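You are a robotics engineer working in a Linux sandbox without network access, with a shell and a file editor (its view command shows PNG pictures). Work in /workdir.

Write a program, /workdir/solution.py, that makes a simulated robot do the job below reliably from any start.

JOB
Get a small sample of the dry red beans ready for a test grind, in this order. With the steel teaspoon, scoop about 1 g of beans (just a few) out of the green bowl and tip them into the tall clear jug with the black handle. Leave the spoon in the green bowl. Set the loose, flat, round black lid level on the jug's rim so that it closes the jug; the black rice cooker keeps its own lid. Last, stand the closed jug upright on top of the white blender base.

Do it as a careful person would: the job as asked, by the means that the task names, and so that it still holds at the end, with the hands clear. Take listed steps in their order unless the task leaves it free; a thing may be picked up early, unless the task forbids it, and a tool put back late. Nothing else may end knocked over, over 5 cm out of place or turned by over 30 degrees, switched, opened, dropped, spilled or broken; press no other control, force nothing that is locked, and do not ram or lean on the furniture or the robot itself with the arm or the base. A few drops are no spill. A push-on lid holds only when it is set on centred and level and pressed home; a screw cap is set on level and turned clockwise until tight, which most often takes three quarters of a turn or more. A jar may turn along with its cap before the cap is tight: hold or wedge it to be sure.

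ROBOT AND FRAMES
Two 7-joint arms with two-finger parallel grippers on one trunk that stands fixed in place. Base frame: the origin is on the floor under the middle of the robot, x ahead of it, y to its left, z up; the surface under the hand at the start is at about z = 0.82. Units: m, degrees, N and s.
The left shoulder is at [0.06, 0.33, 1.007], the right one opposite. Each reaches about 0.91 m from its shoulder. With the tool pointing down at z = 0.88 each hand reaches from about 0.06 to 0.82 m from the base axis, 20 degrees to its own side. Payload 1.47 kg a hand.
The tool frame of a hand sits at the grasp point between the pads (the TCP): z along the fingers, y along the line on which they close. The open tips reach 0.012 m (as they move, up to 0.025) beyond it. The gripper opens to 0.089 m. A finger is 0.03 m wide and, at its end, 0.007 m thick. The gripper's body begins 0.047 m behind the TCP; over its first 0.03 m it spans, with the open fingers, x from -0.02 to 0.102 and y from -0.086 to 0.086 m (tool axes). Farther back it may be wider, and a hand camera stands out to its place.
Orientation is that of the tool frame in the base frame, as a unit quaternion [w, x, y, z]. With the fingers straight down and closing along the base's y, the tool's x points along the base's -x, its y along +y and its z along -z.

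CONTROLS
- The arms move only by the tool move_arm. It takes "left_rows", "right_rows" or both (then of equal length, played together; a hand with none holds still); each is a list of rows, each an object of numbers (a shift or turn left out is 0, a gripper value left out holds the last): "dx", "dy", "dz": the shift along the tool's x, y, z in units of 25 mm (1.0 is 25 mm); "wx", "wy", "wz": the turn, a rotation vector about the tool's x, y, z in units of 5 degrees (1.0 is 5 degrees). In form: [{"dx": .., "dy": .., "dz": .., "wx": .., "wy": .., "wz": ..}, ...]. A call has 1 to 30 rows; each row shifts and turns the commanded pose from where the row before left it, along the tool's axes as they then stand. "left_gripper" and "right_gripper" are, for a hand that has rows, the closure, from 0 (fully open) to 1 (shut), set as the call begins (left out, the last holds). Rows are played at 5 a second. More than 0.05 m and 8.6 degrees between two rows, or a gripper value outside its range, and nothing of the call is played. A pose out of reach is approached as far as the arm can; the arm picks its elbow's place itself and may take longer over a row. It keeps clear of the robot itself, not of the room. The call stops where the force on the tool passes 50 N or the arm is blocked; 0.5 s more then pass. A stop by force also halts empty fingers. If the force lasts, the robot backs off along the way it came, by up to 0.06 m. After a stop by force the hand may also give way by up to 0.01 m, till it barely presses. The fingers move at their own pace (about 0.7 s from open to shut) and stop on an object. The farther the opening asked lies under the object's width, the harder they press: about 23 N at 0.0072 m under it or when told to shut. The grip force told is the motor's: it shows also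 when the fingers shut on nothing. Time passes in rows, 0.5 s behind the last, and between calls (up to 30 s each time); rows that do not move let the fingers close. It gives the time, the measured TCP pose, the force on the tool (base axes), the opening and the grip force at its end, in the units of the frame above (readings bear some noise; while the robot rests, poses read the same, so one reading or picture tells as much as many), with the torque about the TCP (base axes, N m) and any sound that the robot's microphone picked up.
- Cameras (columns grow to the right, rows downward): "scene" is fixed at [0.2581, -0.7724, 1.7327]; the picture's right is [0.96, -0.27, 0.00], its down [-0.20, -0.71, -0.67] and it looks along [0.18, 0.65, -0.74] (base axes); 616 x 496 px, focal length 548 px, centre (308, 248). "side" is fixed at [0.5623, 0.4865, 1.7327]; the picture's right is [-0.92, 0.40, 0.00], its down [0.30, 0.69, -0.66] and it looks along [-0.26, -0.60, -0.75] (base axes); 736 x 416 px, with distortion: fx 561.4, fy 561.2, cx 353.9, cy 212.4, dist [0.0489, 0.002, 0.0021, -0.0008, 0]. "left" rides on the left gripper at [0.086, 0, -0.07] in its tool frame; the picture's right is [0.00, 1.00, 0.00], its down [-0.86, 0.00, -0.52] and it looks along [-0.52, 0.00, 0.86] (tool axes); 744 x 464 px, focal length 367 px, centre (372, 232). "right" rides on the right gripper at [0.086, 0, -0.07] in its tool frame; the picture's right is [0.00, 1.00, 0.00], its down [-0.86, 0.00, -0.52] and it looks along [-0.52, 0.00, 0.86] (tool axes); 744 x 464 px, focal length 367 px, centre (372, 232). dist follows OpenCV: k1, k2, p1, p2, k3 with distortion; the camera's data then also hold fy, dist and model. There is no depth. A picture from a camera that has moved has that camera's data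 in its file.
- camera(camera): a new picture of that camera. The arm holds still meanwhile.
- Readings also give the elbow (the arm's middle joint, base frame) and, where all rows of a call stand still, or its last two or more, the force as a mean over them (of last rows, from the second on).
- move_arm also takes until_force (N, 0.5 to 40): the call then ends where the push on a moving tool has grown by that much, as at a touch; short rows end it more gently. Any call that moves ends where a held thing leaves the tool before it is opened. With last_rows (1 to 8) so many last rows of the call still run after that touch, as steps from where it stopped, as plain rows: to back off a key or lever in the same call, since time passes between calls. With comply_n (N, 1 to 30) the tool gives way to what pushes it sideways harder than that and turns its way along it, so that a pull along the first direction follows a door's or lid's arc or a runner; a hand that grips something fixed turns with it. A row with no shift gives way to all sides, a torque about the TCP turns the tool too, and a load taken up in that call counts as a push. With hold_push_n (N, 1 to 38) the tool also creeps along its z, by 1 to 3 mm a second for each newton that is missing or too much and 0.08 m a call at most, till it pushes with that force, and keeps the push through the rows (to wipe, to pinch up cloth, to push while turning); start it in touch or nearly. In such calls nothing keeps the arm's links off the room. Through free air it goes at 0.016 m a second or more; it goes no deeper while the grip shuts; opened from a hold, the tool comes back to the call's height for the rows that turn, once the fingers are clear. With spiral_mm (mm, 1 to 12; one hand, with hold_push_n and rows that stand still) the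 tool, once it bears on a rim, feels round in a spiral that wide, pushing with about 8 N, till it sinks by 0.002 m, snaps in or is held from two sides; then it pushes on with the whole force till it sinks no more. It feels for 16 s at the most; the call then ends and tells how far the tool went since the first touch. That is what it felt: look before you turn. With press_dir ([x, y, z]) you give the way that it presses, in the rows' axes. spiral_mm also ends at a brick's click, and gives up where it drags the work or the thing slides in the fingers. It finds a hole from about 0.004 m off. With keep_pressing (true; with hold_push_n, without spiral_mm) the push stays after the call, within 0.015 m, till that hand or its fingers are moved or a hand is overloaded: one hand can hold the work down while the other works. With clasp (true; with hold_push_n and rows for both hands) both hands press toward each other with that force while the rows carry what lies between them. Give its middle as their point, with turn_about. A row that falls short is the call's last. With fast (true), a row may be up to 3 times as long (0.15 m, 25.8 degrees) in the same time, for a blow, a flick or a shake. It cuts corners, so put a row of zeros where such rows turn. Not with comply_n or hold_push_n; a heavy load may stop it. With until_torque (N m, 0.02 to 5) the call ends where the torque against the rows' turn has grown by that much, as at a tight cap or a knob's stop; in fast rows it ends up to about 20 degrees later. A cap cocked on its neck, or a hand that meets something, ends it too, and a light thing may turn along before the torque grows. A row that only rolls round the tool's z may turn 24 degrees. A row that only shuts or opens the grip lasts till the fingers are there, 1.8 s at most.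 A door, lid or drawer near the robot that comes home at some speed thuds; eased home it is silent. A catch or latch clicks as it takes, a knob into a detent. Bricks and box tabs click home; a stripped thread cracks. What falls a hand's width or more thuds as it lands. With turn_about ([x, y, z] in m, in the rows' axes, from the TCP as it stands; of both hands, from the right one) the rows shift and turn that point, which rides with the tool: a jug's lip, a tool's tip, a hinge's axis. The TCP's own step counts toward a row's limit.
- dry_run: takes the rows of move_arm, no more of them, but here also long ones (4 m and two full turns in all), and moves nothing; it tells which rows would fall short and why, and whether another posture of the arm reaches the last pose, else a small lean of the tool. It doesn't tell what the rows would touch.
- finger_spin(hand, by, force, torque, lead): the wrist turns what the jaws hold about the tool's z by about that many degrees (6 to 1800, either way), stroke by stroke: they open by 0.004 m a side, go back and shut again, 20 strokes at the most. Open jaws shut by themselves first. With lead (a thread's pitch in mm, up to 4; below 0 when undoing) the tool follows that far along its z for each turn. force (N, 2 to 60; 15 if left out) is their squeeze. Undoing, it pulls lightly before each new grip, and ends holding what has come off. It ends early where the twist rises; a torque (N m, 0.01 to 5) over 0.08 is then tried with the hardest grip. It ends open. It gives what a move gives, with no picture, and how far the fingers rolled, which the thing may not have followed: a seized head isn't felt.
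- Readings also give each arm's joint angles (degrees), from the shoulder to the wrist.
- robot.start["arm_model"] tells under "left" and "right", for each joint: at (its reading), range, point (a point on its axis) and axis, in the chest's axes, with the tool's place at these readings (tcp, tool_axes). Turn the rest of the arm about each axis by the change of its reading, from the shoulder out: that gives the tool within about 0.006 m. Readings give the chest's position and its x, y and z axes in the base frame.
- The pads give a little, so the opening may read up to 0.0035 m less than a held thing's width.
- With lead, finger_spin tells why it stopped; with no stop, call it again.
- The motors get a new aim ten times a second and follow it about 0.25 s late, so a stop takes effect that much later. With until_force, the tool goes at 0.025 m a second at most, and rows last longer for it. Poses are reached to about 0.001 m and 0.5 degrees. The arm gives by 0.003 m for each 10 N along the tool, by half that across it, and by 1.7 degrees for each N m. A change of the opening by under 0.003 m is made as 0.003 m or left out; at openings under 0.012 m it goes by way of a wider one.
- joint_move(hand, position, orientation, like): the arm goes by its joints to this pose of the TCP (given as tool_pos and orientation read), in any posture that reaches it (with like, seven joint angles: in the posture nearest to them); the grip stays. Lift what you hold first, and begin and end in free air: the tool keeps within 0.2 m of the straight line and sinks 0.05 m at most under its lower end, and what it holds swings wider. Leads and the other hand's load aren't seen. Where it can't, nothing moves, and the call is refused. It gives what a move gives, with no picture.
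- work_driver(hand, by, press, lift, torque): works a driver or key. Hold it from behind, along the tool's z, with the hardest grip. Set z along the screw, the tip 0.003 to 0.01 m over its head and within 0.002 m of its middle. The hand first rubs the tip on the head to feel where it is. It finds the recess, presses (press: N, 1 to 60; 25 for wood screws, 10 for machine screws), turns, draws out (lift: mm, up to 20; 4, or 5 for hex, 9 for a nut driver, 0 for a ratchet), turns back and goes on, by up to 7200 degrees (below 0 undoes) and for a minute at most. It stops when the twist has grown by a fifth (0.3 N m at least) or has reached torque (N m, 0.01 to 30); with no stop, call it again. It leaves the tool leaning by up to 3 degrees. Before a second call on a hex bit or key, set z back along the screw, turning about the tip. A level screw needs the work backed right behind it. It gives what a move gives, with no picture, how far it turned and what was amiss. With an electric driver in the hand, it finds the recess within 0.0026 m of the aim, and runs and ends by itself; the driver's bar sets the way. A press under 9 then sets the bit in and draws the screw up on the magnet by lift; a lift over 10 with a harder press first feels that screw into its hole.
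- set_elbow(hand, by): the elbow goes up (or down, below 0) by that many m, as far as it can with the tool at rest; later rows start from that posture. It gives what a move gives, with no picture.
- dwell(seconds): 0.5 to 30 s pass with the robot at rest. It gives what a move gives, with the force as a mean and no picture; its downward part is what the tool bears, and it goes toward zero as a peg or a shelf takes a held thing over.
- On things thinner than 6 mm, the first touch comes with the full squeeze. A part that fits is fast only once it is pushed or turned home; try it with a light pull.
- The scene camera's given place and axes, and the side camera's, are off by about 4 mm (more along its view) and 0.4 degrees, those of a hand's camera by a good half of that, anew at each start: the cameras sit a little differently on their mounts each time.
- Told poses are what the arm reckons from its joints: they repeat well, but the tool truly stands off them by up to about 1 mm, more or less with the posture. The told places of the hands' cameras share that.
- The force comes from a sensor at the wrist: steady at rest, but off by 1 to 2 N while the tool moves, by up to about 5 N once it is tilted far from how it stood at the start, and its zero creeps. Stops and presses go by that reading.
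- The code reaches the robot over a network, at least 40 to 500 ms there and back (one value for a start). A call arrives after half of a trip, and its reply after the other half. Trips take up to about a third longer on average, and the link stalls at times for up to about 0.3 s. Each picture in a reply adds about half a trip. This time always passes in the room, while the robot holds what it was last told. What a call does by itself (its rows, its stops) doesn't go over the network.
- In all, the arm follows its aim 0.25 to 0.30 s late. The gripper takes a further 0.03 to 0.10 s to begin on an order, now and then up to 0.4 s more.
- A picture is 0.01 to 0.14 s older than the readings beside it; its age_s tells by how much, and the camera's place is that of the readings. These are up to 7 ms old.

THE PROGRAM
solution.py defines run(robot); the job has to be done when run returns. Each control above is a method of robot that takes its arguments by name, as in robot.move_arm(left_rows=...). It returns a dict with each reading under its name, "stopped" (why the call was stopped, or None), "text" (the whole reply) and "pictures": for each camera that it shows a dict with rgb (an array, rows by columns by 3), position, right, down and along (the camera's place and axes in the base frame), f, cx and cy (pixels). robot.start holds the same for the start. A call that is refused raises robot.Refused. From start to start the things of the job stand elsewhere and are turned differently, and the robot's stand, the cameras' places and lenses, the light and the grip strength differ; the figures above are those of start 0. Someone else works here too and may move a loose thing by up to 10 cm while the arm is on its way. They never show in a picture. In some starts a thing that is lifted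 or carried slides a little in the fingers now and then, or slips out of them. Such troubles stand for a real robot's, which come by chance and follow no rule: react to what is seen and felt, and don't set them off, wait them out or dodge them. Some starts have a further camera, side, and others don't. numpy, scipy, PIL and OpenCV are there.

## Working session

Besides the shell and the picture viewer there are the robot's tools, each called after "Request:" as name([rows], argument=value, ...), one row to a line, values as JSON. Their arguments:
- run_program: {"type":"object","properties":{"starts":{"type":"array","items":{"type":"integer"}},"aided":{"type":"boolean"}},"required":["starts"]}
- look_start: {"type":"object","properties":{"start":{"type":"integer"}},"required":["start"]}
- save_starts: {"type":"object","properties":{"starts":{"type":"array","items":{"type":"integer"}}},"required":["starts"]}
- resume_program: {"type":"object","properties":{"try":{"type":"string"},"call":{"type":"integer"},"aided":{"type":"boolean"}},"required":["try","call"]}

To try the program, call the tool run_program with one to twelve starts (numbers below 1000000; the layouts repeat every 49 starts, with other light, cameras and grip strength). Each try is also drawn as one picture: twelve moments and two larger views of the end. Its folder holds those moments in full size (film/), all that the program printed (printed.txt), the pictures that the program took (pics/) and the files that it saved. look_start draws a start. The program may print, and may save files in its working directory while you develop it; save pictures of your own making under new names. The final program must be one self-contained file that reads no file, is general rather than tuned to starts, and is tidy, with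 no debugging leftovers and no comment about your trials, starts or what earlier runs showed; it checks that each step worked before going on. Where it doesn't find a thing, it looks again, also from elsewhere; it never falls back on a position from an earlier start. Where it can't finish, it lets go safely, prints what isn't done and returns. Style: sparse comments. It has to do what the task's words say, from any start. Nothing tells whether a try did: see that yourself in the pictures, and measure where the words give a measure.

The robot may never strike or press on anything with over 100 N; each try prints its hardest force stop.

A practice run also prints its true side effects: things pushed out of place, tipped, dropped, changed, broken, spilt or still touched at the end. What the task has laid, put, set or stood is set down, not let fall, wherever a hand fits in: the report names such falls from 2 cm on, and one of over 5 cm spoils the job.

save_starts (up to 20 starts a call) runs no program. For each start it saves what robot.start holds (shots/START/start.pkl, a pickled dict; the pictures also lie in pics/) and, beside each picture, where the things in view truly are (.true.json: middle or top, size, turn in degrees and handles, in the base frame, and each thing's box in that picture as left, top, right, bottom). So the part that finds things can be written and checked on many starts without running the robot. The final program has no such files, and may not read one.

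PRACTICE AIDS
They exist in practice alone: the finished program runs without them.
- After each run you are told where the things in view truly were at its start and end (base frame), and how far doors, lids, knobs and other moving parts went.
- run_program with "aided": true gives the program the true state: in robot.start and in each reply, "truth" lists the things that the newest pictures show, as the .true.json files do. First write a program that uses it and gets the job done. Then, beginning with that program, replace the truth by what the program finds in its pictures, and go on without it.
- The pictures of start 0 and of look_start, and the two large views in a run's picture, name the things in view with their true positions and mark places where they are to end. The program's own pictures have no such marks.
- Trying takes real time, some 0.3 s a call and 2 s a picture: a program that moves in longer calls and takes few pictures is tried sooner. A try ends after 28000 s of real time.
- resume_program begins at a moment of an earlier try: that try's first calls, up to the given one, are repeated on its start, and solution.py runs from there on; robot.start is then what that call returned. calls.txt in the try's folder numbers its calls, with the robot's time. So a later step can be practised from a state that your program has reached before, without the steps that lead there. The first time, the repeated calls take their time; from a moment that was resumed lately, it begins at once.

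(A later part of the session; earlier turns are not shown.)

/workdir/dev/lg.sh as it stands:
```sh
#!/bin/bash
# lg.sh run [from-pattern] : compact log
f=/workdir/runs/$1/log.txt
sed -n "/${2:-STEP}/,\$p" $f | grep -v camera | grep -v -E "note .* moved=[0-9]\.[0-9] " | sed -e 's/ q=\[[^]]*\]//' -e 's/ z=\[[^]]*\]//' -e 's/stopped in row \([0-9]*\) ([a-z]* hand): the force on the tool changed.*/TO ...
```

```bash
cd /workdir && cat src/b_plan.py; cat dev/restore.py; cat dev/e15.py
```

```text
# ---------------------------------------------------------------- arm model and collisions

class Chain:
    """Kinematics of one arm, for many postures at once."""

    def __init__(self, model, chest):
        self.zero = np.radians(model["at"])
        self.low, self.high = np.radians(model["range"]).T
        self.low[5] = 0.0  # a wrist bent back brings the camera near the forearm
        self.points = np.array(model["point"]) + chest
        self.axes = np.array([unit(a) for a in model["axis"]])
        self.cross = np.array([np.cross(np.eye(3), a) for a in self.axes])
        self.tcp = np.array(model["tcp"]) + chest
        self.tool = Rotation.from_matrix(np.array(model["tool_axes"]).T).as_matrix()

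    def forward(self, q):
        n = len(q)
        rot, shift = np.tile(np.eye(3), (n, 1, 1)), np.zeros((n, 3))
        points, axes = np.empty((n, 7, 3)), np.empty((n, 7, 3))
        for i, k in enumerate(self.cross):
            points[:, i], axes[:, i] = rot @ self.points[i] + shift, rot @ self.axes[i]
            a = (q[:, i] - self.zero[i])[:, None, None]
            rot = rot @ (np.eye(3) + np.sin(a) * k + (1 - np.cos(a)) * (k @ k))
            shift = points[:, i] - rot @ self.points[i]
        return rot @ self.tcp + shift, rot @ self.tool, points, axes

    def path(self, postures):
        """The tool's poses along straight joint moves."""
        parts = [np.linspace(a, b, 2 + int(np.abs(b - a).max() / 0.28))[1:] for a, b in zip(postures, postures[1:])]
        return list(zip(*self.forward(np.concatenate([postures[:1]] + parts))[:2]))

    def solve(self, q, pose, steps):
        """Least-motion steps toward a pose, as the arm itself takes them."""
        for _ in range(steps):
            tcp, rot, points, axes = self.forward(q)
            miss = np.c_[pose[0] - tcp, 0.3 * Rotation.from_matrix(pose[1] @ rot.transpose(0, 2, 1)).as_rotvec()]
            jac = np.concatenate([np.cross(axes, tcp[:, None] - points), 0.3 * axes], 2)
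            dq = (jac @ np.linalg.solve(jac.transpose(0, 2, 1) @ jac + 1e-5 * np.eye(6), miss[..., None]))[..., 0]
            q = np.clip(q + dq / np.maximum(1, np.abs(dq).max(1, keepdims=True) / 0.4), self.low, self.high)
        return q, np.linalg.norm(miss, axis=1)

    def balls(self, q):
        """Balls round the links (4 of the upper arm, 3 of the elbow, 8 of forearm and wrist), and the tool's pose."""
        tcp, rot, points, axes = self.forward(q)
        shoulder, upper, elbow, wrist = points[:, 0], points[:, 2], points[:, 3], points[:, 4]
        fore = wrist + axes[:, 4] * np.sum((elbow - wrist) * axes[:, 4], 1, keepdims=True)
        centres = [shoulder + t * (upper - shoulder) for t in (0.0, 0.3, 0.6, 0.9)]
        centres += [elbow + 0.04 * axes[:, 3], elbow - 0.04 * axes[:, 3], fore]
        centres += [fore + t * (wrist - fore) for t in (0.25, 0.5, 0.75, 1.0)]
        centres += [wrist + 0.055 * axes[:, 5], wrist - 0.055 * axes[:, 5]]
        centres += [tcp - d * rot[:, :, 2] for d in (0.255, 0.21)]
        radii = [0.085, 0.075, 0.06, 0.055, 0.06, 0.06, 0.06, 0.055, 0.06, 0.07, 0.05, 0.042, 0.042, 0.045, 0.043]
        return np.stack(centres, 1), np.array(radii), tcp, rot


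def hand_balls(opening):
    """Rows of x, y, z, radius in the tool frame; the first FINGER_BALLS are the fingers."""
    tip = 0.016 - 1.4 * opening ** 2
    sides = (-1, 1)
    balls = [(x, s * (opening / 2 + 0.006), tip - d, 0.008) for s in sides for x in (-0.008, 0.008) for d in (0, 0.016, 0.032)]
    for s in sides:
        balls += [(0, s * (0.02 + 0.5 * opening), -0.03 - 0.2 * opening, 0.015),
                  (0, s * (0.04 + 0.39 * opening), -0.047 - 0.25 * opening, 0.015),
                  (0.012, s * 0.04, -0.061, 0.014), (-0.012, s * 0.04, -0.061, 0.014),
                  (0, s * 0.025, -0.075, 0.029), (0, s * 0.022, -0.105, 0.033), (0, s * 0.013, -0.135, 0.038)]
    balls += [(0, 0, -0.074, 0.029), (-0.042, 0, -0.103, 0.026), (0.094, 0, -0.085, 0.022),
              (0.066, 0, -0.106, 0.011), (0.048, 0, -0.12, 0.012), (0, 0, -0.168, 0.052)]
    return np.array(balls)


FINGER_BALLS = 12
AMPLE = 0.7


def post_gap(centres, radii, posts):
    """Least distance from each set of balls to upright cylinders."""
    if not len(posts):
        return np.ones(centres.shape[:-2])
    posts = np.asarray(posts, np.float32)
    c = centres[..., None, :].astype(np.float32)
    out = np.hypot(c[..., 0] - posts[:, 0], c[..., 1] - posts[:, 1]) - posts[:, 2]
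    over = np.maximum(c[..., 2] - posts[:, 4], posts[:, 3] - c[..., 2])
    gap = np.hypot(np.maximum(out, 0), np.maximum(over, 0)) + np.minimum(np.maximum(out, over), 0)
    return (gap.min(-1) - radii).min(-1)


def cupboard_gap(centres, radii, wall):
    ahead, under = wall - CUPBOARD_DEPTH - centres[..., 0], CUPBOARD_UNDERSIDE - centres[..., 2]
    gap = np.hypot(np.maximum(ahead, 0), np.maximum(under, 0)) + np.minimum(np.maximum(ahead, under), 0)
    return (gap - radii).min(-1)


def ball_gap(a, ra, b, rb):
    square = np.sum(a * a, -1)[..., :, None] + np.sum(b * b, -1)[..., None, :] - 2 * a @ np.swapaxes(b, -1, -2)
    return (np.sqrt(np.maximum(square, 0)) - ra[:, None] - rb).min((-1, -2))


def placed(balls, tcp, rot):
    return tcp[:, None] + balls[:, :3] @ rot.transpose(0, 2, 1)


class Planner:
    """Judges and finds postures and ways for one arm. Scores are margins: 1 is ample, under 0 a collision."""

    STAND = [[0.06, 0.33, 0.065, 0.7, 1.0], [0.06, -0.33, 0.065, 0.7, 1.0], [-0.02, 0.0, 0.035, 0.7, 2.0]]

    def __init__(self, chain, counter, other, opening, load, touch):
        self.chain, self.other, self.wall = chain, (other[:, :3], other[:, 3]), counter.wall
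        things = counter.posts()
        self.posts = [p for posts in things.values() for p in posts]
        self.untouched = [p for name, posts in things.items() if name not in touch for p in posts]
        self.hand = hand_balls(opening)
        self.tips = np.r_[self.hand[:FINGER_BALLS], load]
        self.hand = self.hand[FINGER_BALLS:]
        self.on_table = "table" in touch

    def hand_gap(self, tcp, rot):
        body, tips = placed(self.hand, tcp, rot), placed(self.tips, tcp, rot)
        gaps = [post_gap(body, self.hand[:, 3], self.posts), post_gap(tips, self.tips[:, 3], self.untouched),
                (body[..., 2] - self.hand[:, 3]).min(-1) - TABLE]
        if not self.on_table:
            gaps.append((tips[..., 2] - self.tips[:, 3]).min(-1) - TABLE)
        return np.min(gaps, 0)

    def hand_clearance(self, poses):
        poses = subdivide(poses, 0.015, 6)
        return float(self.hand_gap(np.array([p for p, _ in poses]), np.array([r for _, r in poses])).min())

    def arm_score(self, q, headroom=0.0):
        centres, radii, tcp, rot = self.chain.balls(q)
        coarse = np.r_[self.hand[[-1, -4, -5, -6]], [[0, 0, -0.09, 0.06], [0, 0, -0.04, 0.06]], self.tips[::3]]
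        unladen = len(radii) + 6 + FINGER_BALLS // 3
        hand = placed(coarse, tcp, rot)
        far, far_r = np.concatenate([centres[:, 8:], hand], 1), np.r_[radii[8:], coarse[:, 3]]
        every, every_r = np.concatenate([centres, hand], 1), np.r_[radii, coarse[:, 3]]
        room = np.min([post_gap(centres[:, 2:], radii[2:], self.posts), cupboard_gap(every + np.reshape(headroom, (-1, 1, 1)) * UP, every_r, self.wall),
                       (self.wall - 0.02 - every[..., 0] - every_r)[:, :unladen].min(-1),
                       (centres[:, 4:10, 2] - radii[4:10]).min(-1) - 0.96,
                       (centres[:, 10:, 2] - radii[10:]).min(-1) - TABLE - 0.02], 0)
        robot = np.min([post_gap(far, far_r, self.STAND), post_gap(centres[:, 2:8], radii[2:8], self.STAND[2:]),
                        ball_gap(far, far_r, centres[:, :3], radii[:3]) + 0.01,
                        ball_gap(hand, coarse[:, 3], centres[:, 3:9], radii[3:9]) + 0.01,
                        ball_gap(every, every_r, *self.other) - 0.02], 0)
        limits = np.degrees(np.minimum(q - self.chain.low, self.chain.high - q)).min(1)
        return np.min([room / 0.04, robot / 0.04, (limits - 4) / 16], 0)

    def follow(self, q, poses):
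        """Postures after following poses by rows, and the worst score on the way."""
        worst = np.minimum(self.arm_score(q), 1.0)
        q = q.copy()
        for pose in subdivide(poses, 0.04, 9)[1:]:
            live = np.flatnonzero(worst > -1)
            if not len(live):
                break
            after, miss = self.chain.solve(q[live], pose, 4)
            jerk = np.degrees(np.abs(after - q[live])).max(1)
            worst[live] = np.min([worst[live], self.arm_score(after), (32 - jerk) / 12, 1.1 - miss / 0.001], 0)
            q[live] = after
        return q, worst

    def postures(self, pose, now, count=60):
        rng = np.random.default_rng(0)
        seeds = rng.uniform([-30, -60, -60, 30, -120, -20, -170], [120, 60, 60, 150, 120, 160, 170], (count, 7))
        q, miss = self.chain.solve(np.r_[[now], np.radians(seeds)], pose, 24)
        q = q[miss < 5e-4]
        return q[self.arm_score(q) > 0] if len(q) else q

    def line_score(self, a, b, headroom, samples=16):
        """Score of straight joint moves from postures a to postures b, with that headroom midway."""
        a, b = np.broadcast_arrays(np.atleast_2d(a), np.atleast_2d(b))
        t = np.linspace(0, 1, samples)[:, None]
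        q = (a[:, None] + t * (b - a)[:, None]).reshape(-1, 7)
        tcp, rot = self.chain.forward(q)[:2]
        score = np.minimum(self.arm_score(q, np.tile(headroom * (1 - np.abs(2 * t - 1)), (len(a), 1))), self.hand_gap(tcp, rot) / 0.04).reshape(-1, samples)
        # an end that is already tight may be left or reached, as long as the way only gets freer
        allowed = np.minimum(score[:, :1] + 3 * t.T, score[:, -1:] + 3 * (1 - t.T))
        score = np.where(score >= allowed - 0.02, np.maximum(score, 0.6), score)
        tcp = tcp.reshape(-1, samples, 3)
        stray = np.linalg.norm(tcp - tcp[:, :1] - t * (tcp[:, -1:] - tcp[:, :1]), axis=2).max(1)
        sag = np.minimum(tcp[:, 0, 2], tcp[:, -1, 2]) - tcp[..., 2].min(1)
        return np.min([score.min(1), 0.5 + (0.17 - stray) / 0.02, 0.5 + (0.035 - sag) / 0.01], 0)

    def route(self, start, goal, refused, headroom=0.0):
        """Postures to pass on the way to goal, not beginning with one that was refused; or None."""
        fresh = lambda q: all(np.abs(q - old).max() > 0.3 for old in refused)
        if fresh(goal) and self.line_score(start, goal, headroom, 40)[0] >= 0.5:
            return [goal]
        rng = np.random.default_rng(len(refused))
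        length = lambda a, b: np.abs(a - b).max(-1) + 0.3 * np.abs(a - b).mean(-1)
        for spread in (0.25, 0.5, 0.8):
            via = start + rng.uniform(0.1, 0.9, (400, 1)) * (goal - start) + rng.normal(0, spread, (400, 7))
            via = np.clip(via, self.chain.low, self.chain.high)
            tcp, rot = self.chain.forward(via)[:2]
            via = via[(self.arm_score(via) > 0.7) & (self.hand_gap(tcp, rot) > 0.05) & (tcp[:, 2] < 1.45)][:120]
            if not len(via):
                continue
            first, last = via[self.line_score(start, via, headroom) >= 0.5], via[self.line_score(via, goal, headroom) >= 0.5]
            first = list(filter(fresh, first))
            ways = [[v] for v in first if (v == last).all(1).any()]
            ways += [[a, b] for a in first[:15] for b in last[:15]]
            ways.sort(key=lambda w: len(w) * 0.7 + sum(map(length, [start] + w, w + [goal])))
            for way in ways[:80]:
                if self.line_score([start] + way, way + [goal], headroom, 40).min() >= 0.45:
                    return way + [goal]
        return None


def follow_legs(legs, q):
    """The worst score of each posture over legs, which are pairs of a planner and poses."""
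    worst = np.ones(len(q))
    for planner, poses in legs:
        live = worst > -1
        if live.any():
            q = q.copy()
            q[live], scores = planner.follow(q[live], poses)
            worst[live] = np.minimum(worst[live], scores)
    return worst


def best_posture(legs, now, spoilt=()):
    """The posture at the first pose from which the legs are best followed, and its score."""
    room = min(planner.hand_clearance(poses) for planner, poses in legs) / 0.015
    q = legs[0][0].postures(legs[0][1][0], now) if room > 0 else []
    q = np.array([one for one in q if all(np.abs(one - old).max() > 0.15 for old in spoilt)])
    if not len(q):
        return None, -1.0
    worst = follow_legs(legs, q)
    best = np.argmax(np.minimum(worst, 0.8) - 0.06 * np.abs(q - now).max(1) - 0.05 * np.abs(q[:, 2]) + (worst > 0))
    return q[best], min(room, float(worst[best]))


def best_of(options, rate, what, least=0.0):
    """From pairs of a penalty and an option, the option whose score less its penalty is highest."""
    best, best_score = None, -np.inf
    for penalty, option in sorted(options, key=lambda pair: pair[0]):
        if AMPLE - penalty <= best_score:
            break
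        score = min(rate(*option), AMPLE)
        if score > least and score - penalty > best_score:
            best, best_score = option, score - penalty
    if best is None:
        raise Blocked(f"no clear way to {what}")
    SAY('   best', what, best, round(best_score, 2))  #DEV
    return best


# restore.py RUN CALL -> tmp/state.py with restored(robot): a Job as it was at that call
import pickle, sys, base64
P=pickle.load(open(f'/workdir/runs/{sys.argv[1]}/pics.pkl','rb')); n=int(sys.argv[2])
rows=[p for p in P if p[0]<=n]; last=rows[-1]
off={p[1]:p[3] for p in rows}
W=pickle.load(open('/workdir/tmp/world.pkl','rb')); k=int(sys.argv[1].split('start')[1])%49
blob=base64.b64encode(pickle.dumps(dict(off=off,held=last[4],holder=last[5],in_hand=last[6],poses=last[7],wall=W[k][0]))).decode()
open('/workdir/tmp/state.py','w').write(f'''
def restored(robot):
    import base64
    s=_pickle.loads(base64.b64decode("{blob}"))
    job=Job.__new__(Job); Rig.__init__(job,robot)
    job.setbacks, job.tried, job.views = 0, [], []
    job.pinched, job.slip, job.unseen = None, np.zeros(3), 0
    job.beans, job.strokes, job.keen, job.beans_done = 4, [], 0.0, False
    job.offsets=s['off']; job.held,job.holder,job.in_hand=s['held'],s['holder'],s['in_hand']
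    job.counter.poses=s['poses']; job.counter.doubt={{k:0.003 for k in s['poses']}}; job.counter.wall=s['wall']
    job.parked={{'left':np.radians([22,-45,-39,98,4,115,-60]),'right':np.radians([-32,-26,-18,96,22,123,71])}}
    return job
''')
print(last[0],last[4],list(last[7]))
_Job, _run = Job, run
def run(robot):
    global Job
    job = restored(robot)
    job.beans_done = True; job.counter.missing.add('lid'); job.counter.doubt['lid'] = 0.1
    job.survey = job.fetch_beans = lambda: None
    def first():
        if not job.setbacks: raise Trouble('test')
    job.leave_spoon = first
    Job = lambda r: job
    _run(robot)
```

```bash
cd /workdir && cat src/f_rig.py src/g_ways.py; cat dev/lib.py; cat dev/log2.py
```

```text
# ---------------------------------------------------------------- the robot

def ring_of_balls(radius, height, size, count):
    return [[*(radius * out[:2]), height, size] for out in heading(np.arange(count) * 360.0 / count)]


JUG_BALLS = ring_of_balls(0.038, 0.013, 0.013, 10) + [(0, 0, 0.06, 0.056), (0, 0, 0.11, 0.064), (0, 0, 0.16, 0.07)]
LOADS = {"spoon": [(0.057, 0, 0.007, 0.011), (0.041, 0, 0.008, 0.014), (0.02, 0, 0.011, 0.005), (-0.03, 0, 0.005, 0.006), (-0.062, 0, 0.003, 0.006)],
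         "lid": ring_of_balls(0.061, 0.013, 0.013, 20) + ring_of_balls(0.037, 0.016, 0.016, 10),
         **dict.fromkeys(JUGS, JUG_BALLS + ring_of_balls(0.058, JUG_H, 0.017, 14))}
WIDTHS = {"spoon": (0.0045, 0.0105), "lid": (0.046, 0.056), **dict.fromkeys(JUGS, (0.012, 0.028))}
JAWS = {"spoon": 0.02, "lid": 0.075, **dict.fromkeys(JUGS, 0.032)}


def other(hand):
    return HANDS[hand == "left"]


class Rig:
    """The robot's controls, its last readings and what it knows of the counter."""

    def __init__(self, robot):
        self.robot, self.state = robot, robot.start
        chest = np.array(robot.start["chest position"])
        self.chains = {hand: Chain(robot.start["arm_model"][hand], chest) for hand in HANDS}
        self.counter = Counter()
        self.offsets = {hand: np.zeros(3) for hand in HANDS}
        self.parked = {}
        self.holder = self.held = self.in_hand = None
        self.keep_level, self.empty_force = False, np.zeros(3)

    def call(self, control, **arguments):
        try:
            reply = getattr(self.robot, control)(**arguments)
        except self.robot.Refused as why:
            raise Trouble(f"{control} was refused ({why})") from None
        if "left_tool_pos" in reply:
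            self.state = reply
        LOG(self, control, arguments, reply)  #DEV
        return reply

    def pose(self, hand):
        w, x, y, z = self.state[hand + "_orientation"]
        return np.array(self.state[hand + "_tool_pos"]), Rotation.from_quat([x, y, z, w]).as_matrix()

    def joints(self, hand):
        return np.radians(self.state[hand + "_joint angles"])

    def opening(self, hand):
        return self.state[hand + "_gripper_width"]

    def arm_balls(self, hand, q):
        centres, radii, tcp, rot = self.chains[hand].balls(q[None])
        return np.r_[np.c_[centres[0], radii], moved_balls((tcp[0], rot[0]), hand_balls(self.opening(hand)))]

    def picture(self, hand, data=None):
        balls = {"arm": self.arm_balls(other(hand), self.joints(other(hand)))}
        if self.held:
            balls[self.held] = moved_balls(self.held_pose(), LOADS[self.held])
        data = data or self.call("camera", camera=hand)["pictures"][hand]
        return Picture(data, self.opening(hand), self.offsets[hand], balls)

    def look(self, hand):
        """Bring the counter up to date from both hands' cameras; returns this hand's picture."""
        picture = self.picture(hand)
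        self.counter.update(picture)
        self.counter.update(self.picture(other(hand)))
        return picture

    def held_pose(self):
        return compose(self.pose(self.holder), self.in_hand)

    def holding(self):
        return self.opening(self.holder) > 0.0015

    def holding_well(self):
        least, most = WIDTHS[self.held]
        return least < self.opening(self.holder) < most

    def planner(self, hand, touch=(), opening=None, load=None, ahead=False):
        """Load is a thing's name and pose in the hand; ahead reckons with the other arm as parked."""
        if load is None and hand == self.holder:
            load = self.held, self.in_hand
        balls = moved_balls(load[1], LOADS[load[0]]) if load else np.zeros((0, 4))
        rest = self.arm_balls(other(hand), self.parked[other(hand)] if ahead else self.joints(other(hand)))
        if other(hand) == self.holder and not ahead:
            rest = np.r_[rest, moved_balls(self.held_pose(), LOADS[self.held])]
        return Planner(self.chains[hand], self.counter, rest, self.opening(hand) if opening is None else opening, balls, touch)

    def move(self, hand, poses, step=0.04, degrees=8.0, **options):
        """Follow poses by rows; returns why it stopped, if it did."""
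        poses = subdivide([self.pose(hand)] + list(poses), step, degrees)
        rows = []
        for (p0, r0), (p1, r1) in zip(poses, poses[1:]):
            values = np.r_[r0.T @ (p1 - p0) / 0.025, Rotation.from_matrix(r0.T @ r1).as_rotvec(degrees=True) / 5]
            rows.append(dict(zip(("dx", "dy", "dz", "wx", "wy", "wz"), values.tolist())))
        for part in np.array_split(np.arange(len(rows)), (len(rows) + 29) // 30):
            stopped = self.call("move_arm", **{hand + "_rows": [rows[i] for i in part]}, **options)["stopped"]
            (p, r), goal = self.pose(hand), poses[part[-1] + 1]
            if stopped or np.linalg.norm(p - goal[0]) > 0.012 or angle_between(r, goal[1]) > 4:
                return stopped or "out of reach"
        return None

    def go(self, hand, *poses, **options):
        stopped = self.move(hand, poses, **options)
        if stopped:
            raise Trouble(f"the {hand} hand did not get where it should ({stopped})")

    def creep(self, hand, *poses):
        self.go(hand, *poses, step=0.01, degrees=4, until_force=4)

    def touch(self, hand, shift, force, step=0.002):
        """Move straight until something is felt; returns whether it was."""
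        p, r = self.pose(hand)
        return bool(self.move(hand, [(p + shift, r)], step=step, until_force=force))

    def grip(self, hand, opening):
        closure = float(np.clip(1 - opening / 0.089, 0, 1))
        for _ in range(3):  # a stop by force halts the fingers
            if not self.call("move_arm", **{hand + "_rows": [{"dx": 0.0}], hand + "_gripper": closure})["stopped"]:
                return

    def feel(self, hand):
        """The steady force on the tool."""
        return np.array(self.call("dwell", seconds=0.6)[hand + "_mean force"])

    def swing(self, hand, q):
        """Go by the joints toward a posture. If the robot will not, go half of that way by rows where it is clear, and return False."""
        now = self.joints(hand)
        way = self.chains[hand].path([now, q])
        x, y, z, w = Rotation.from_matrix(way[-1][1]).as_quat().tolist()
        try:
            reply = self.call("joint_move", hand=hand, position=way[-1][0].tolist(), orientation=[w, x, y, z], like=np.degrees(q).tolist())
        except Trouble:
            SAY('   refused', np.degrees(q).round())  #DEV
            half = way[:len(way) // 2 + 1]
            if np.linalg.norm(half[-1][0] - half[0][0]) > 0.02 and self.planner(hand).follow(now[None], half)[1][0] > 0.4:
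                self.go(hand, *half[1:])
            return False
        if reply["stopped"]:
            raise Trouble(f"the {hand} arm was stopped ({reply['stopped']})")
        return True

    def by_rows(self, hand, way, legs, score):
        """Follow a way if it is clear and leaves the arm about as fit for the legs as that score; returns whether it did."""
        free, now = self.planner(hand), self.joints(hand)[None]
        if free.hand_clearance(way) < min(0.03, free.hand_clearance(way[:1]), free.hand_clearance(way[-1:])) - 0.008 * (len(way) > 2) - 0.002:
            return False
        there, worst = free.follow(now, way)
        if worst[0] < min(0.5, score - 0.1, free.arm_score(now)[0] - 0.05) or follow_legs(legs, there)[0] < min(0.5, 0.7 * score):
            return False
        self.go(hand, *way[1:], step=0.048, degrees=8.4)
        return True

    def travel(self, hand, legs):
        """Bring the hand through free air to the first pose of the legs, in a posture from which it can follow them."""
        refused, spoilt = [], []
        for _ in range(8):
            now = self.joints(hand)
            goal, score = best_posture(legs, now, spoilt)
            if score <= 0:
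                raise Trouble(f"the {hand} arm finds no clear posture")
            if self.by_rows(hand, [self.pose(hand), legs[0][1][0]], legs, score):
                return
            laden = hand == self.holder  # with a load, a move by the joints may arch upward of its own accord
            route = functools.partial(self.planner(hand).route, now, goal, refused)
            way = None if laden and self.keep_level else (laden and route(0.08)) or route()
            if way is None:
                raise Trouble(f"the {hand} arm finds no clear way")
            if laden and self.by_rows(hand, self.chains[hand].path([now] + way), legs, score):
                return
            for q in way:
                if not self.swing(hand, q) or (q is not goal and np.abs(self.joints(hand) - q).max() > 0.25):
                    refused.append(q)
                    break
                refused = []
            else:
                if follow_legs(legs, self.joints(hand)[None])[0] >= min(0.3, 0.5 * score):
                    return
                spoilt.append(goal)
        raise Trouble(f"the {hand} arm did not take the posture asked")

    def withdraw(self, hand):
        """Lift the hand out from among the things, by the freest way."""
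        p, r = self.pose(hand)
        planner, now = self.planner(hand, ("table",)), self.joints(hand)[None]
        if p[2] > SAFE_HEIGHT - 0.015 and planner.hand_clearance([(p, r)]) > 0.02:
            return
        asides = [0.02 * UP, -0.04 * r[:, 2], -0.09 * r[:, 2]] + [0.05 * out + 0.02 * UP for out in heading(np.arange(0, 360, 45))]
        ways = [[(q, r), (np.r_[q[:2], max(SAFE_HEIGHT, q[2] + 0.01)], r)] for q in p + np.array(asides)]

        def freedom(way):
            poses = subdivide([(p, r)] + way, 0.01, 8)
            gaps = planner.hand_gap(np.array([q for q, _ in poses]), np.array([r] * len(poses)))
            return np.minimum(gaps - 0.015, 0).sum() + 0.1 * min(planner.follow(now, [(p, r)] + way)[1][0], 0.3)

        self.go(hand, *max(ways, key=freedom), step=0.015, until_force=8)

    def park(self, hand, watched=None):
        """Wait at the side, watching a point or else the middle of the counter."""
        side = 1 if hand == "left" else -1
        pose = viewpoint(np.array([0.224, 0.567 * side, 1.27]), np.array([0.422, 0.194 * side, TABLE]) if watched is None else watched)
        p, r = self.pose(hand)
        if np.linalg.norm(p - pose[0]) > 0.02 or angle_between(r, pose[1]) > 8:
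            self.withdraw(hand)
            self.travel(hand, [(self.planner(hand), [pose])])
        if hand != self.holder and self.opening(hand) < 0.08:
            self.grip(hand, 0.089)
        if watched is None:
            self.parked[hand] = self.joints(hand)


# ---------------------------------------------------------------- ways of the hand and of what it holds

# The tip's way through the bowl: how far ahead of the middle, how high, and how much nearer the wall for a keen stroke.
STROKE = [(-0.012, 0.02, 0), (0.0, 0.0065, 0), (0.02, 0.0065, 0), (0.033, 0.0075, 0), (0.04, 0.015, 0.003),
          (0.044, 0.024, 0.007), (0.046, 0.035, 0.01), (0.046, 0.05, 0.008), (0.045, 0.085, 0)]
YAWS = range(-180, 180, 30)
JUG_GRIPS = [(6, 0), (7, 10), (9, 20), (13, 30), (20, 43)]
TIPPINGS = [(yaw, *angles) for yaw in YAWS for angles in ((35, 85), (35, -85), (72, 0))]


def spoon_descent(spoon, lean, slant, along=0.002, around=0):
    """The way down to the grip on the handle; the camera is on the side of the spoon's bowl unless turned around."""
    p, r = spoon
    yaw = bearing(r[:, 0]) + around
    tool = pointing(yaw, lean)
    grip = p + along * r[:, 0] + 0.015 * abs(np.sin(np.radians(lean))) * UP - 0.025 * tool[:, 2]
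    back = -np.tan(np.radians(slant)) * heading(yaw)
    return [(grip + h * UP + np.clip(h - 0.014, 0, 0.066) * back, tool) for h in (SAFE_HEIGHT - grip[2], 0.15, 0.08, 0.014, 0.0)]


def squared(in_hand):
    """The spoon as the pads leave it: midway between them and in line with them."""
    x, y = unit(in_hand[1][:, 0] * [1, 0, 1]), np.array([0, np.sign(in_hand[1][1, 1]), 0])
    r = np.c_[x, y, np.cross(x, y)]
    return (in_hand[0] + in_hand[1] @ SPOON_PINCH) * [1, 0, 1] - r @ SPOON_PINCH, r


def spoon_at(centre, yaw, ahead, height, pitch=None):
    """The spoon with its tip ahead of a centre; without a pitch, as flat as the bowl's rim lets it."""
    if pitch is None:
        run, rise = ahead + 0.066, BOWL_H - height
        pitch = max(0.0, np.degrees(np.arctan2(rise, run) + np.arcsin(0.009 / np.hypot(rise, run))))
    r = attitude(yaw, pitch)
    return at(centre, height) + ahead * heading(yaw) - r @ SPOON_TIP, r


def into_bowl(bowl, yaw):
    return [spoon_at(bowl, yaw, -0.012, height, 46) for height in (0.22, 0.15, 0.08)]


def scoop(bowl, yaw, keen=0.0):
    """Through the beans and up the wall; then tilted back, so that beans at the tip roll into the hollow."""
    stroke = [spoon_at(bowl, yaw, ahead + keen * more, height) for ahead, height, more in STROKE]
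    return stroke + [spoon_at(bowl, yaw, 0.04, 0.115, pitch) for pitch in (-22, -8)]


def spoon_over(centre, height, *angles):
    r = attitude(*angles)
    return at(centre, height) - r @ SPOON_HOLLOW, r


def tipping(centre, rim, yaw, pitch, roll):
    """From level over a vessel to tipped out in its mouth, and back."""
    low = rim + 0.025 * abs(np.sin(np.radians(roll)))
    level = spoon_over(centre, max(rim, BOWL_H) + 0.05, yaw, -8, 0)
    return [level, spoon_over(centre, max(rim, BOWL_H) + 0.025, yaw, 0.3 * pitch, 0.3 * roll), spoon_over(centre, low + 0.005, yaw, pitch, roll), level]


def laying(bowl, yaw):
    return [spoon_at(bowl, yaw, -0.008, 0.02, 46), spoon_at(bowl, yaw, 0.005, 0.008, 45), spoon_at(bowl, yaw, 0.03, 0.008, 33)]


def lid_descent(lid, yaw, lean):
    """The way down to the grip on the knob, in line with the lid if that lies askew."""
    askew = Rotation.from_rotvec(np.cross(UP, lid[1][:, 2])).as_matrix()
    tool, slope = askew @ pointing(yaw, lean), np.sin(np.radians(lean))
    grip = lid[0] + askew @ ((0.0275 + 0.015 * abs(slope)) * UP + 0.015 * slope * heading(yaw)) - 0.0205 * tool[:, 2]
    top = max(SAFE_HEIGHT - grip[2], 0.07)
    return [(grip + h * askew[:, 2], tool) for h in (top, min(0.13, top - 0.01), 0.05, 0.0)]


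def jug_descent(jug, side, swing, dip):
    """The way to the handle's upright bar: from the side, one finger through the loop and close under its top."""
    p, r = jug
    tool = pointing(bearing(r[:, 0]) + side * (90 + swing), 90 - dip)
    drop = (0.015 + 0.009 * abs(tool[2, 2])) / np.cos(np.radians(dip))
    grip = p + r @ HANDLE_TOP - drop * UP - 0.004 * tool[:, 2], tool
    near = backed(grip, 0.055)
    return [raised(near, max(SAFE_HEIGHT + 0.02 - near[0][2], 0.04)), near, grip]


def carrying(start, goal, height, turned):
    """A thing lifted from where it is and brought level over a place, its foot at that height."""
    yaw = bearing(start[1][:, 0])
    return [start, (at(start[0], height), attitude(yaw)), (at(goal, height), attitude(yaw + turned))]


def gripping(in_hand, poses):
    """The tool's poses that put a held thing in these poses."""
    return [compose(pose, inverse(in_hand)) for pose in poses]


import sys, os, glob, json, pickle, time, warnings
os.chdir('/workdir')
for _f in sorted(glob.glob('/workdir/src/*.py')): exec(compile(open(_f).read(), _f, 'exec'))
sys.path.insert(0, '/workdir/dev')
from tr import truth, start
np.set_printoptions(precision=4, suppress=True, linewidth=170)
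def hcat(ims):
    h = max(i.shape[0] for i in ims); return np.hstack([np.pad(i, ((0, h - i.shape[0]), (0, 3), (0, 0))) for i in ims])
def vcat(ims):
    w = max(i.shape[1] for i in ims); return np.vstack([np.pad(i, ((0, 3), (0, w - i.shape[1]), (0, 0))) for i in ims])
def grid(ims, cols): return vcat([hcat(ims[i:i + cols]) for i in range(0, len(ims), cols)])
def loadpic(path):
    path = path[:-4] if path.endswith('.png') else path
    d = json.load(open(path + '.json')); d['rgb'] = cv2.imread(path + '.png')[:, :, ::-1].copy(); return d
NAMES = {'bowl': 'plastic bowl', 'lid': 'blender lid', 'base': 'blender', 'spoon': 'teaspoon', 'jug': 'blender jug'}
def true_pose(T, name):
    t = T[NAMES[name]]; c = np.array(t['centre'][:2])
    if name == 'jug': c = c - 0.025 * heading(t['yaw'])[:2]
    return at(c, 0), attitude(t['yaw'])
def overlay(pic, rgb, edges, pose, size=400, reach=0.002, gamma=0.7, label=None):
    p, r = pose; G = edges(r.T @ (pic.eye - p))
    uv = np.concatenate([pic.pixels(p + P @ r.T) for _, P, _ in G]); uv = uv[(uv[:, 0] > -50) & (uv[:, 0] < 800) & (uv[:, 1] > -50) & (uv[:, 1] < 520)]
    if not len(uv): return np.zeros((size, size, 3), np.uint8)
    c = (uv.max(0) + uv.min(0)) / 2; h = np.ptp(uv, axis=0).max() / 2 * 1.1 + 4; S = size / 2 / h
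    M = np.array([[S, 0, size / 2 - S * c[0]], [0, S, size / 2 - S * c[1]]])
    im = cv2.warpAffine((255 * (rgb[:, :, ::-1] / 255.) ** gamma).astype(np.uint8), M, (size, size), flags=cv2.INTER_CUBIC)
    for k, P, N in G:
        W = p + P @ r.T; m, cl = pic.edges(k, W, N @ r.T, reach)
        for u, c_ in zip(pic.pixels(W) @ M[:, :2].T + M[:, 2], cl):
            cv2.circle(im, tuple(np.round(u).astype(int).tolist()), 1, (255, 128, 0) if np.isnan(c_) else (0, 255, 255) if c_ > 0.3 else (255, 0, 255), -1)
    if label: cv2.putText(im, label, (3, 13), 0, 0.42, (255, 255, 255), 1)
    return im
def true_things(s):
    out = {}; mugs = []
    for f in sorted(glob.glob(f'/workdir/shots/{s}/pics/*.true.json')):
        for t in json.load(open(f))['things']:
            if t['name'] == 'plastic mug' and not any(m['centre'] == t['centre'] for m in mugs): mugs.append(t)
    T = truth(s)
    for n in NAMES:
        if NAMES[n] in T: out[n] = true_pose(T, n)
    if 'rice cooker lid' in T: out['cooker'] = at(T['rice cooker lid']['centre'], 0), attitude(0)
    return out, [(at(np.array(t['centre'][:2]) - 0.0195 * heading(t['yaw'])[:2], 0), attitude(t['yaw'])) for t in mugs]
def SAY(*a): pass
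def NOTE(*a): pass
def HELD(*a): pass
def MARK(*a): pass
def LOG(*a): pass
def BEANMAP(*a): pass
import pickle as _pickle
_T, _P, _M = {}, [], []
import time as _time
_N = [0]
_F = open('log.txt', 'a', buffering=1)
def SAY(*a):
    print(*a, file=_F)
def LOG(rig, control, a, r):
    _N[0] += 1
    _T.update(TRUTH(r))
    if control == 'camera':
        SAY(f'  [{_N[0]}] camera {a["camera"]}')
        _P.append((_N[0], a['camera'], rig.opening(a['camera']), rig.offsets[a['camera']], rig.held, rig.holder, rig.in_hand, dict(rig.counter.poses), TRUTH(r), _M.pop() if _M else None))
        _pickle.dump(_P, open('pics.pkl', 'wb')); return
    if control == 'dry_run': return
    h = a.get('hand') or ('left' if 'left_rows' in a else 'right' if 'right_rows' in a else getattr(rig, '_h', 'left'))
    rig._h = h
    p, R = rig.pose(h)
    x = {k: v for k, v in a.items() if not k.endswith('rows') and k not in ('hand', 'position', 'orientation', 'like')}
    extra = f' like_err={np.abs(np.degrees(rig.joints(h)) - a["like"]).max():.0f}' if 'like' in a else ''
    snd = [l for l in r['text'].split('\n') if 'sound' in l or 'heard' in l]
    SAY(f'  [{_N[0]}] {r["time"]:.1f} {control[:5]} {h[0]} n={len(a.get(h + "_rows", []))} {x or ""} p={p.round(4).tolist()} z={R[:, 2].round(2).tolist()} w={rig.opening(h)}/{r[h + "_grasp_force"]} F={r.get(h + "_mean force", r[h + "_contact_force"])} T={r[h + "_ft_torque"]} q={np.degrees(rig.joints(h)).round().astype(int).tolist()}{extra} {snd or ""} {(r["stopped"] or "")[:110]}')
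def TRUTH(r):
    t = r.get('truth') or []
    out = {}
    for x in t:
        k = x['name']
        while k in out: k += '+'
        out[k] = x
    return out
_NAMES = {'bowl': 'plastic bowl', 'lid': 'blender lid', 'base': 'blender', 'spoon': 'teaspoon', 'jug': 'blender jug', 'closed jug': 'blender jug'}
def MARK(rig, what): _M.append(what)
def NOTE(name, old, pose, found, in_sight, doubt):
    t = _T.get(_NAMES.get(name)); err = ''
    if t:
        c = np.array(t['centre'][:2]) - (0.025 * heading(t['yaw'])[:2] if 'jug' in name else 0)
        err = f' err={(1000 * (pose[0][:2] - c)).round(1).tolist()}' + (f",{wrap(bearing(pose[1][:, 0]) - t['yaw']):.1f}" if name in ('spoon', 'jug', 'closed jug') else '')
    d = 1000 * np.linalg.norm(pose[0] - old[0]) if old else -1
    SAY(f'   note {name} {pose[0][:2].round(4).tolist()} {bearing(pose[1][:, 0]):.0f} f={found:.2f} s={in_sight:.2f} doubt={1000 * doubt:.1f} moved={d:.1f}{err}')
def HELD(rig, pose, found, in_sight):
    was = compose(rig.pose(rig.holder), rig.in_hand); d = compose(inverse(was), pose); t = _T.get(_NAMES[rig.held], {})
    e = Rotation.from_matrix(pose[1]).as_euler('ZYX', degrees=True).round(1).tolist()
    SAY(f'   held {rig.held} f={found:.2f} s={in_sight:.2f} shift={(1000 * d[0]).round(1).tolist()} turn={Rotation.from_matrix(d[1]).as_rotvec(degrees=True).round(1).tolist()} at={pose[0].round(4).tolist()} ypr={e} true={t.get("centre")} {t.get("yaw")} tilt={t.get("tilt")} z={t.get("foot_top_z")}')
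def BEANMAP(*a): pass
```

```bash
cd /workdir && dev/lg.sh 036_start1053 '' 220 | sed -n 1,200p | tail -90
```

```text
held spoon f=1.00 s=1.00 shift=[-1.3,0.3,0.2] turn=[0.0,0.1,-0.0] at=[0.3728,-0.049,0.9449] ypr=[0.2,46.9,1.0] true=[0.378,-0.049,0.95] -1.0 tilt=49
[63] 115.0 l n=4  p=[0.388,-0.0466,0.91] w=0.0067/27.1 F=[0.0,-0.6,-0.8] T=[0.08,0.05,-0.04]  
slip [-0.7,-4.0,3.0] 0.5
held spoon f=1.00 s=1.00 shift=[-1.2,0.4,0.2] turn=[0.1,0.1,-0.1] at=[0.3715,-0.0478,0.8848] ypr=[0.0,44.2,-0.7] true=[0.377,-0.048,0.89] -1.0 tilt=47
[65] 121.5 l n=27  p=[0.4083,-0.0485,0.9269] w=0.0067/27.2 F=[-0.4,0.4,-0.1] T=[-0.05,-0.03,-0.02]  
[66] 124.9 l n=13  p=[0.4014,-0.0474,0.9465] w=0.0067/27.4 F=[0.1,0.0,0.6] T=[-0.02,0.05,-0.01]  
[67] 126.2 dwell l n=0 {'seconds': 0.6} p=[0.4007,-0.0471,0.9462] w=0.0067/26.6 F=[-0.41,0.59,0.03] T=[-0.06,-0.02,-0.04]  
slip [-0.5,-7.5,6.0] 0.47
held spoon f=1.00 s=1.00 shift=[-0.7,0.3,0.7] turn=[-0.0,0.1,-0.0] at=[0.4114,-0.0475,0.9189] ypr=[0.6,-11.5,2.7] true=[0.41,-0.048,0.926] 0.0 tilt=8
[69] 127.9 dwell l n=0 {'seconds': 0.6} p=[0.4007,-0.0471,0.9462] w=0.0067/27.3 F=[-0.41,0.6,0.01] T=[-0.06,-0.03,-0.04]  
slip [-0.7,-7.0,5.0] 0.47
held spoon f=1.00 s=1.00 shift=[-0.8,0.3,0.7] turn=[-0.0,0.1,-0.0] at=[0.4111,-0.0477,0.9187] ypr=[0.4,-11.0,1.8] true=[0.41,-0.048,0.926] 0.0 tilt=8
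[71] 129.7 dwell l n=0 {'seconds': 0.6} p=[0.4007,-0.0471,0.9462] w=0.0067/27.2 F=[-0.41,0.61,0.01] T=[-0.1,-0.03,-0.05]  
slip [-0.5,-7.5,6.0] 0.47
held spoon f=1.00 s=1.00 shift=[-0.8,0.3,0.7] turn=[-0.0,0.1,-0.0] at=[0.4113,-0.0475,0.9189] ypr=[0.6,-11.5,2.7] true=[0.41,-0.048,0.926] 0.0 tilt=8
COUNT [(4,4),(5,5),(5,5)] in jug 0
best tip the beans back (0.04,(-30,35,85)) 0.64
[73] 133.1 l n=10  p=[0.392,-0.0192,0.9443] w=0.0067/27.6 F=[-0.6,0.0,-0.6] T=[0.0,-0.11,0.03]  
[76] 138.0 l n=17  p=[0.3925,-0.045,0.9247] w=0.0067/27.2 F=[0.5,2.2,1.2] T=[-0.28,0.14,-0.15]  
[77] 139.3 dwell l n=0 {'seconds': 0.6} p=[0.3923,-0.0448,0.9245] w=0.0067/27.8 F=[0.49,2.16,1.28] T=[-0.27,0.15,-0.13]  
[78] 142.4 l n=12  p=[0.3914,-0.0194,0.9441] w=0.0067/27.2 F=[-0.5,-0.5,-0.3] T=[0.06,-0.07,0.05]  
[79] 149.0 l n=11 {uf: 8} p=[0.3919,-0.0191,1.0891] w=0.0067/27.5 F=[-0.5,-0.2,-0.5] T=[0.01,-0.08,0.02]  
best scoop and tip the beans (90,(90,72,0)) 0.5
[80] 156.5 l n=16  p=[0.4369,-0.0979,1.109] w=0.0067/27.4 F=[-0.3,-1.0,-1.1] T=[0.06,-0.05,0.03]  
[83] 160.8 l n=7 {uf: 4} p=[0.4368,-0.0971,1.0396] w=0.0067/27.2 F=[-0.5,-1.0,-0.7] T=[0.08,-0.1,0.06]  
[86] 165.2 l n=8 {uf: 4} p=[0.4369,-0.0977,0.9685] w=0.0067/27.8 F=[-0.4,-1.0,-0.6] T=[0.1,-0.06,0.04]  
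slip [-0.5,-6.5,3.0] 0.55
held spoon f=1.00 s=1.00 shift=[-0.6,0.4,0.8] turn=[-0.0,0.1,-0.0] at=[0.4391,-0.1148,0.9448] ypr=[88.9,46.8,-3.7] true=[0.439,-0.11,0.95] 88.0 tilt=50
[89] 167.3 l n=3  p=[0.4385,-0.0995,0.9085] w=0.0067/27.8 F=[-0.4,-1.1,-0.9] T=[0.09,-0.05,0.02]  
slip [-0.2,-7.0,3.0] 0.45
[91] 173.7 l n=27  p=[0.4388,-0.0805,0.9282] w=0.0067/27.5 F=[-0.2,0.7,0.0] T=[-0.13,-0.03,-0.01]  
[92] 177.0 l n=13  p=[0.438,-0.0877,0.9455] w=0.0067/27.5 F=[-0.1,0.8,-0.3] T=[-0.12,-0.01,0.0]  
[93] 178.3 dwell l n=0 {'seconds': 0.6} p=[0.4382,-0.0881,0.946] w=0.0067/27.3 F=[0.07,0.9,0.06] T=[-0.14,0.01,0.0]  
slip [0.0,-5.5,6.0] 0.45
[95] 180.1 dwell l n=0 {'seconds': 0.6} p=[0.4382,-0.0881,0.946] w=0.0067/27.1 F=[0.09,0.9,0.05] T=[-0.12,0.02,0.01]  
slip [0.0,-5.0,7.0] 0.45
COUNT [(2,2),(2,2)] in jug 0
TROUBLE no clear way to tip the beans into the jug
STEP tipping the beans into the jug 1
[97] 182.1 dwell l n=0 {'seconds': 0.6} p=[0.4382,-0.0881,0.946] w=0.0067/28.0 F=[0.1,0.91,0.03] T=[-0.16,0.02,0.01]  
[98] 190.0 l n=13 {uf: 8} p=[0.4382,-0.0379,1.0896] w=0.0067/27.2 F=[0.1,0.9,0.2] T=[-0.16,0.02,0.01]  
TROUBLE no clear way to tip the beans back
STEP tipping the beans into the jug 2
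[99] 192.0 dwell l n=0 {'seconds': 0.6} p=[0.4382,-0.0378,1.0896] w=0.0067/27.1 F=[0.14,0.99,0.17] T=[-0.16,0.03,0.0]  
TROUBLE no clear way to tip the beans back
STEP tipping the beans into the jug 3
[100] 194.1 dwell l n=0 {'seconds': 0.6} p=[0.4382,-0.0378,1.0896] w=0.0067/26.6 F=[0.13,0.99,0.17] T=[-0.17,0.01,0.0]  
TROUBLE no clear way to tip the beans back
STEP tipping the beans into the jug 4
[101] 196.1 dwell l n=0 {'seconds': 0.6} p=[0.4382,-0.0378,1.0896] w=0.0067/27.5 F=[0.13,1.0,0.17] T=[-0.17,0.01,0.0]  
TROUBLE no clear way to tip the beans back
STEP tipping the beans into the jug 5
[102] 198.1 dwell l n=0 {'seconds': 0.6} p=[0.4382,-0.0378,1.0896] w=0.0067/27.0 F=[0.13,1.0,0.19] T=[-0.17,0.03,0.0]  
TROUBLE no clear way to tip the beans back
STEP tipping the beans into the jug 6
[103] 200.2 dwell l n=0 {'seconds': 0.6} p=[0.4382,-0.0378,1.0896] w=0.0067/27.4 F=[0.13,1.0,0.19] T=[-0.15,0.03,0.01]  
TROUBLE no clear way to tip the beans back
STEP tipping the beans into the jug 7
[104] 202.2 dwell l n=0 {'seconds': 0.6} p=[0.4382,-0.0378,1.0896] w=0.0067/27.5 F=[0.15,1.02,0.19] T=[-0.16,0.0,-0.01]  
TROUBLE no clear way to tip the beans back
STEP tipping the beans into the jug 8
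[105] 204.2 dwell l n=0 {'seconds': 0.6} p=[0.4382,-0.0378,1.0896] w=0.0067/27.3 F=[0.16,1.0,0.18] T=[-0.16,0.03,0.0]  
TROUBLE no clear way to tip the beans back
STEP tipping the beans into the jug 9
[106] 206.3 dwell l n=0 {'seconds': 0.6} p=[0.4382,-0.0378,1.0896] w=0.0067/27.6 F=[0.15,1.01,0.17] T=[-0.18,0.03,0.01]  
TROUBLE no clear way to tip the beans back
STEP tipping the beans into the jug 10
[107] 208.2 dwell l n=0 {'seconds': 0.6} p=[0.4382,-0.0378,1.0896] w=0.0067/27.1 F=[0.14,0.99,0.17] T=[-0.16,0.02,0.01]  
TROUBLE no clear way to tip the beans back
[108] 210.3 dwell l n=0 {'seconds': 0.6} p=[0.4382,-0.0378,1.0896] w=0.0067/27.3 F=[0.14,0.98,0.17] T=[-0.17,0.03,0.01]  
best put the spoon down (np.float64(0.34000000000000064),np.float64(-0.2),-45,0.12) 0.36
[109] 212.2 r n=2  p=[0.2557,-0.4664,1.2355] w=0.0887/0.0 F=[-0.6,0.8,-0.4] T=[-0.07,-0.1,-0.04]  
[110] 217.7 l n=24  p=[0.3346,-0.2031,0.971] w=0.0064/27.5 F=[-0.3,1.0,0.2] T=[-0.17,-0.03,-0.05]  
slip [-5.5,-3.5,3.0] 0.59
held spoon f=1.00 s=1.00 shift=[-0.9,1.2,-0.2] turn=[0.1,0.1,0.0] at=[0.3345,-0.2032,0.9403] ypr=[44.9,3.1,-0.0] true=[0.335,-0.203,0.947] 45.0 tilt=6
[114] 223.2 l n=10 {uf: 4} p=[0.3376,-0.2012,0.88] w=0.0064/26.8 F=[0.0,1.0,-0.1] T=[-0.15,0.01,-0.03]  
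slip [-5.5,-3.5,3.0] 0.62
held spoon f=1.00 s=1.00 shift=[-1.5,1.0,0.3] turn=[0.0,0.1,0.0] at=[0.3382,-0.2007,0.8498] ypr=[45.0,0.3,0.1] true=[0.339,-0.201,0.857] 45.0 tilt=3
[116] 224.8 l n=2 {uf: 4} p=[0.337,-0.2007,0.865] w=0.0064/27.5 F=[-0.2,0.8,0.1] T=[-0.13,-0.02,-0.04]  
[117] 226.1 dwell l n=0 {'seconds': 0.6} p=[0.3368,-0.2007,0.865] w=0.0064/26.9 F=[-0.19,0.94,0.09] T=[-0.16,-0.03,-0.04]  
[118] 228.5 l n=20 {uf: 2} p=[0.337,-0.2005,0.8519] w=0.0064/27.2 F=[-0.1,0.9,0.2] T=[-0.14,0.0,-0.03]  TOUCH 8
[119] 229.7 dwell l n=0 {'seconds': 0.6} p=[0.337,-0.2007,0.8522] w=0.0064/27.3 F=[-0.27,0.91,0.16] T=[-0.13,-0.03,-0.03]  
[120] 230.6 l n=1  p=[0.337,-0.2009,0.8518] w=0.0064/27.5 F=[-0.3,0.8,1.4] T=[-0.1,-0.05,-0.03]  
[121] 231.9 dwell l n=0 {'seconds': 0.6} p=[0.337,-0.2008,0.8516] w=0.0064/27.4 F=[-0.27,0.57,1.81] T=[-0.06,-0.08,-0.04]  
[122] 233.2 l n=1 {'left_gripper': 0.7303370786516854} p=[0.3367,-0.2004,0.8512] w=0.0241/0.0 F=[-0.26,0.76,0.74] T=[-0.13,-0.03,-0.03]  
[123] 234.9 l n=5  p=[0.3221,-0.212,0.8972] w=0.0241/0.2 F=[-0.3,0.9,0.1] T=[-0.13,-0.03,-0.04]  
[126] 244.3 l n=14 {uf: 8} p=[0.3211,-0.2122,1.0907] w=0.0241/0.0 F=[-0.2,0.9,0.2] T=[-0.12,-0.02,-0.04]  
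[129] 249.6 l n=15  p=[0.2701,0.478,1.2227] w=0.0241/0.0 F=[-0.5,-0.3,-0.4] T=[0.03,-0.08,0.01]  
[130] 251.7 l n=1 {'left_gripper': 0.0} p=[0.2692,0.479,1.2225] w=0.0887/0.2 F=[-0.47,-0.28,-0.37] T=[0.03,-0.05,0.01]  
[131] 252.8 r n=2  p=[0.2702,-0.4799,1.2195] w=0.0887/0.1 F=[0.1,0.3,-1.0] T=[-0.02,0.0,0.01]  
```

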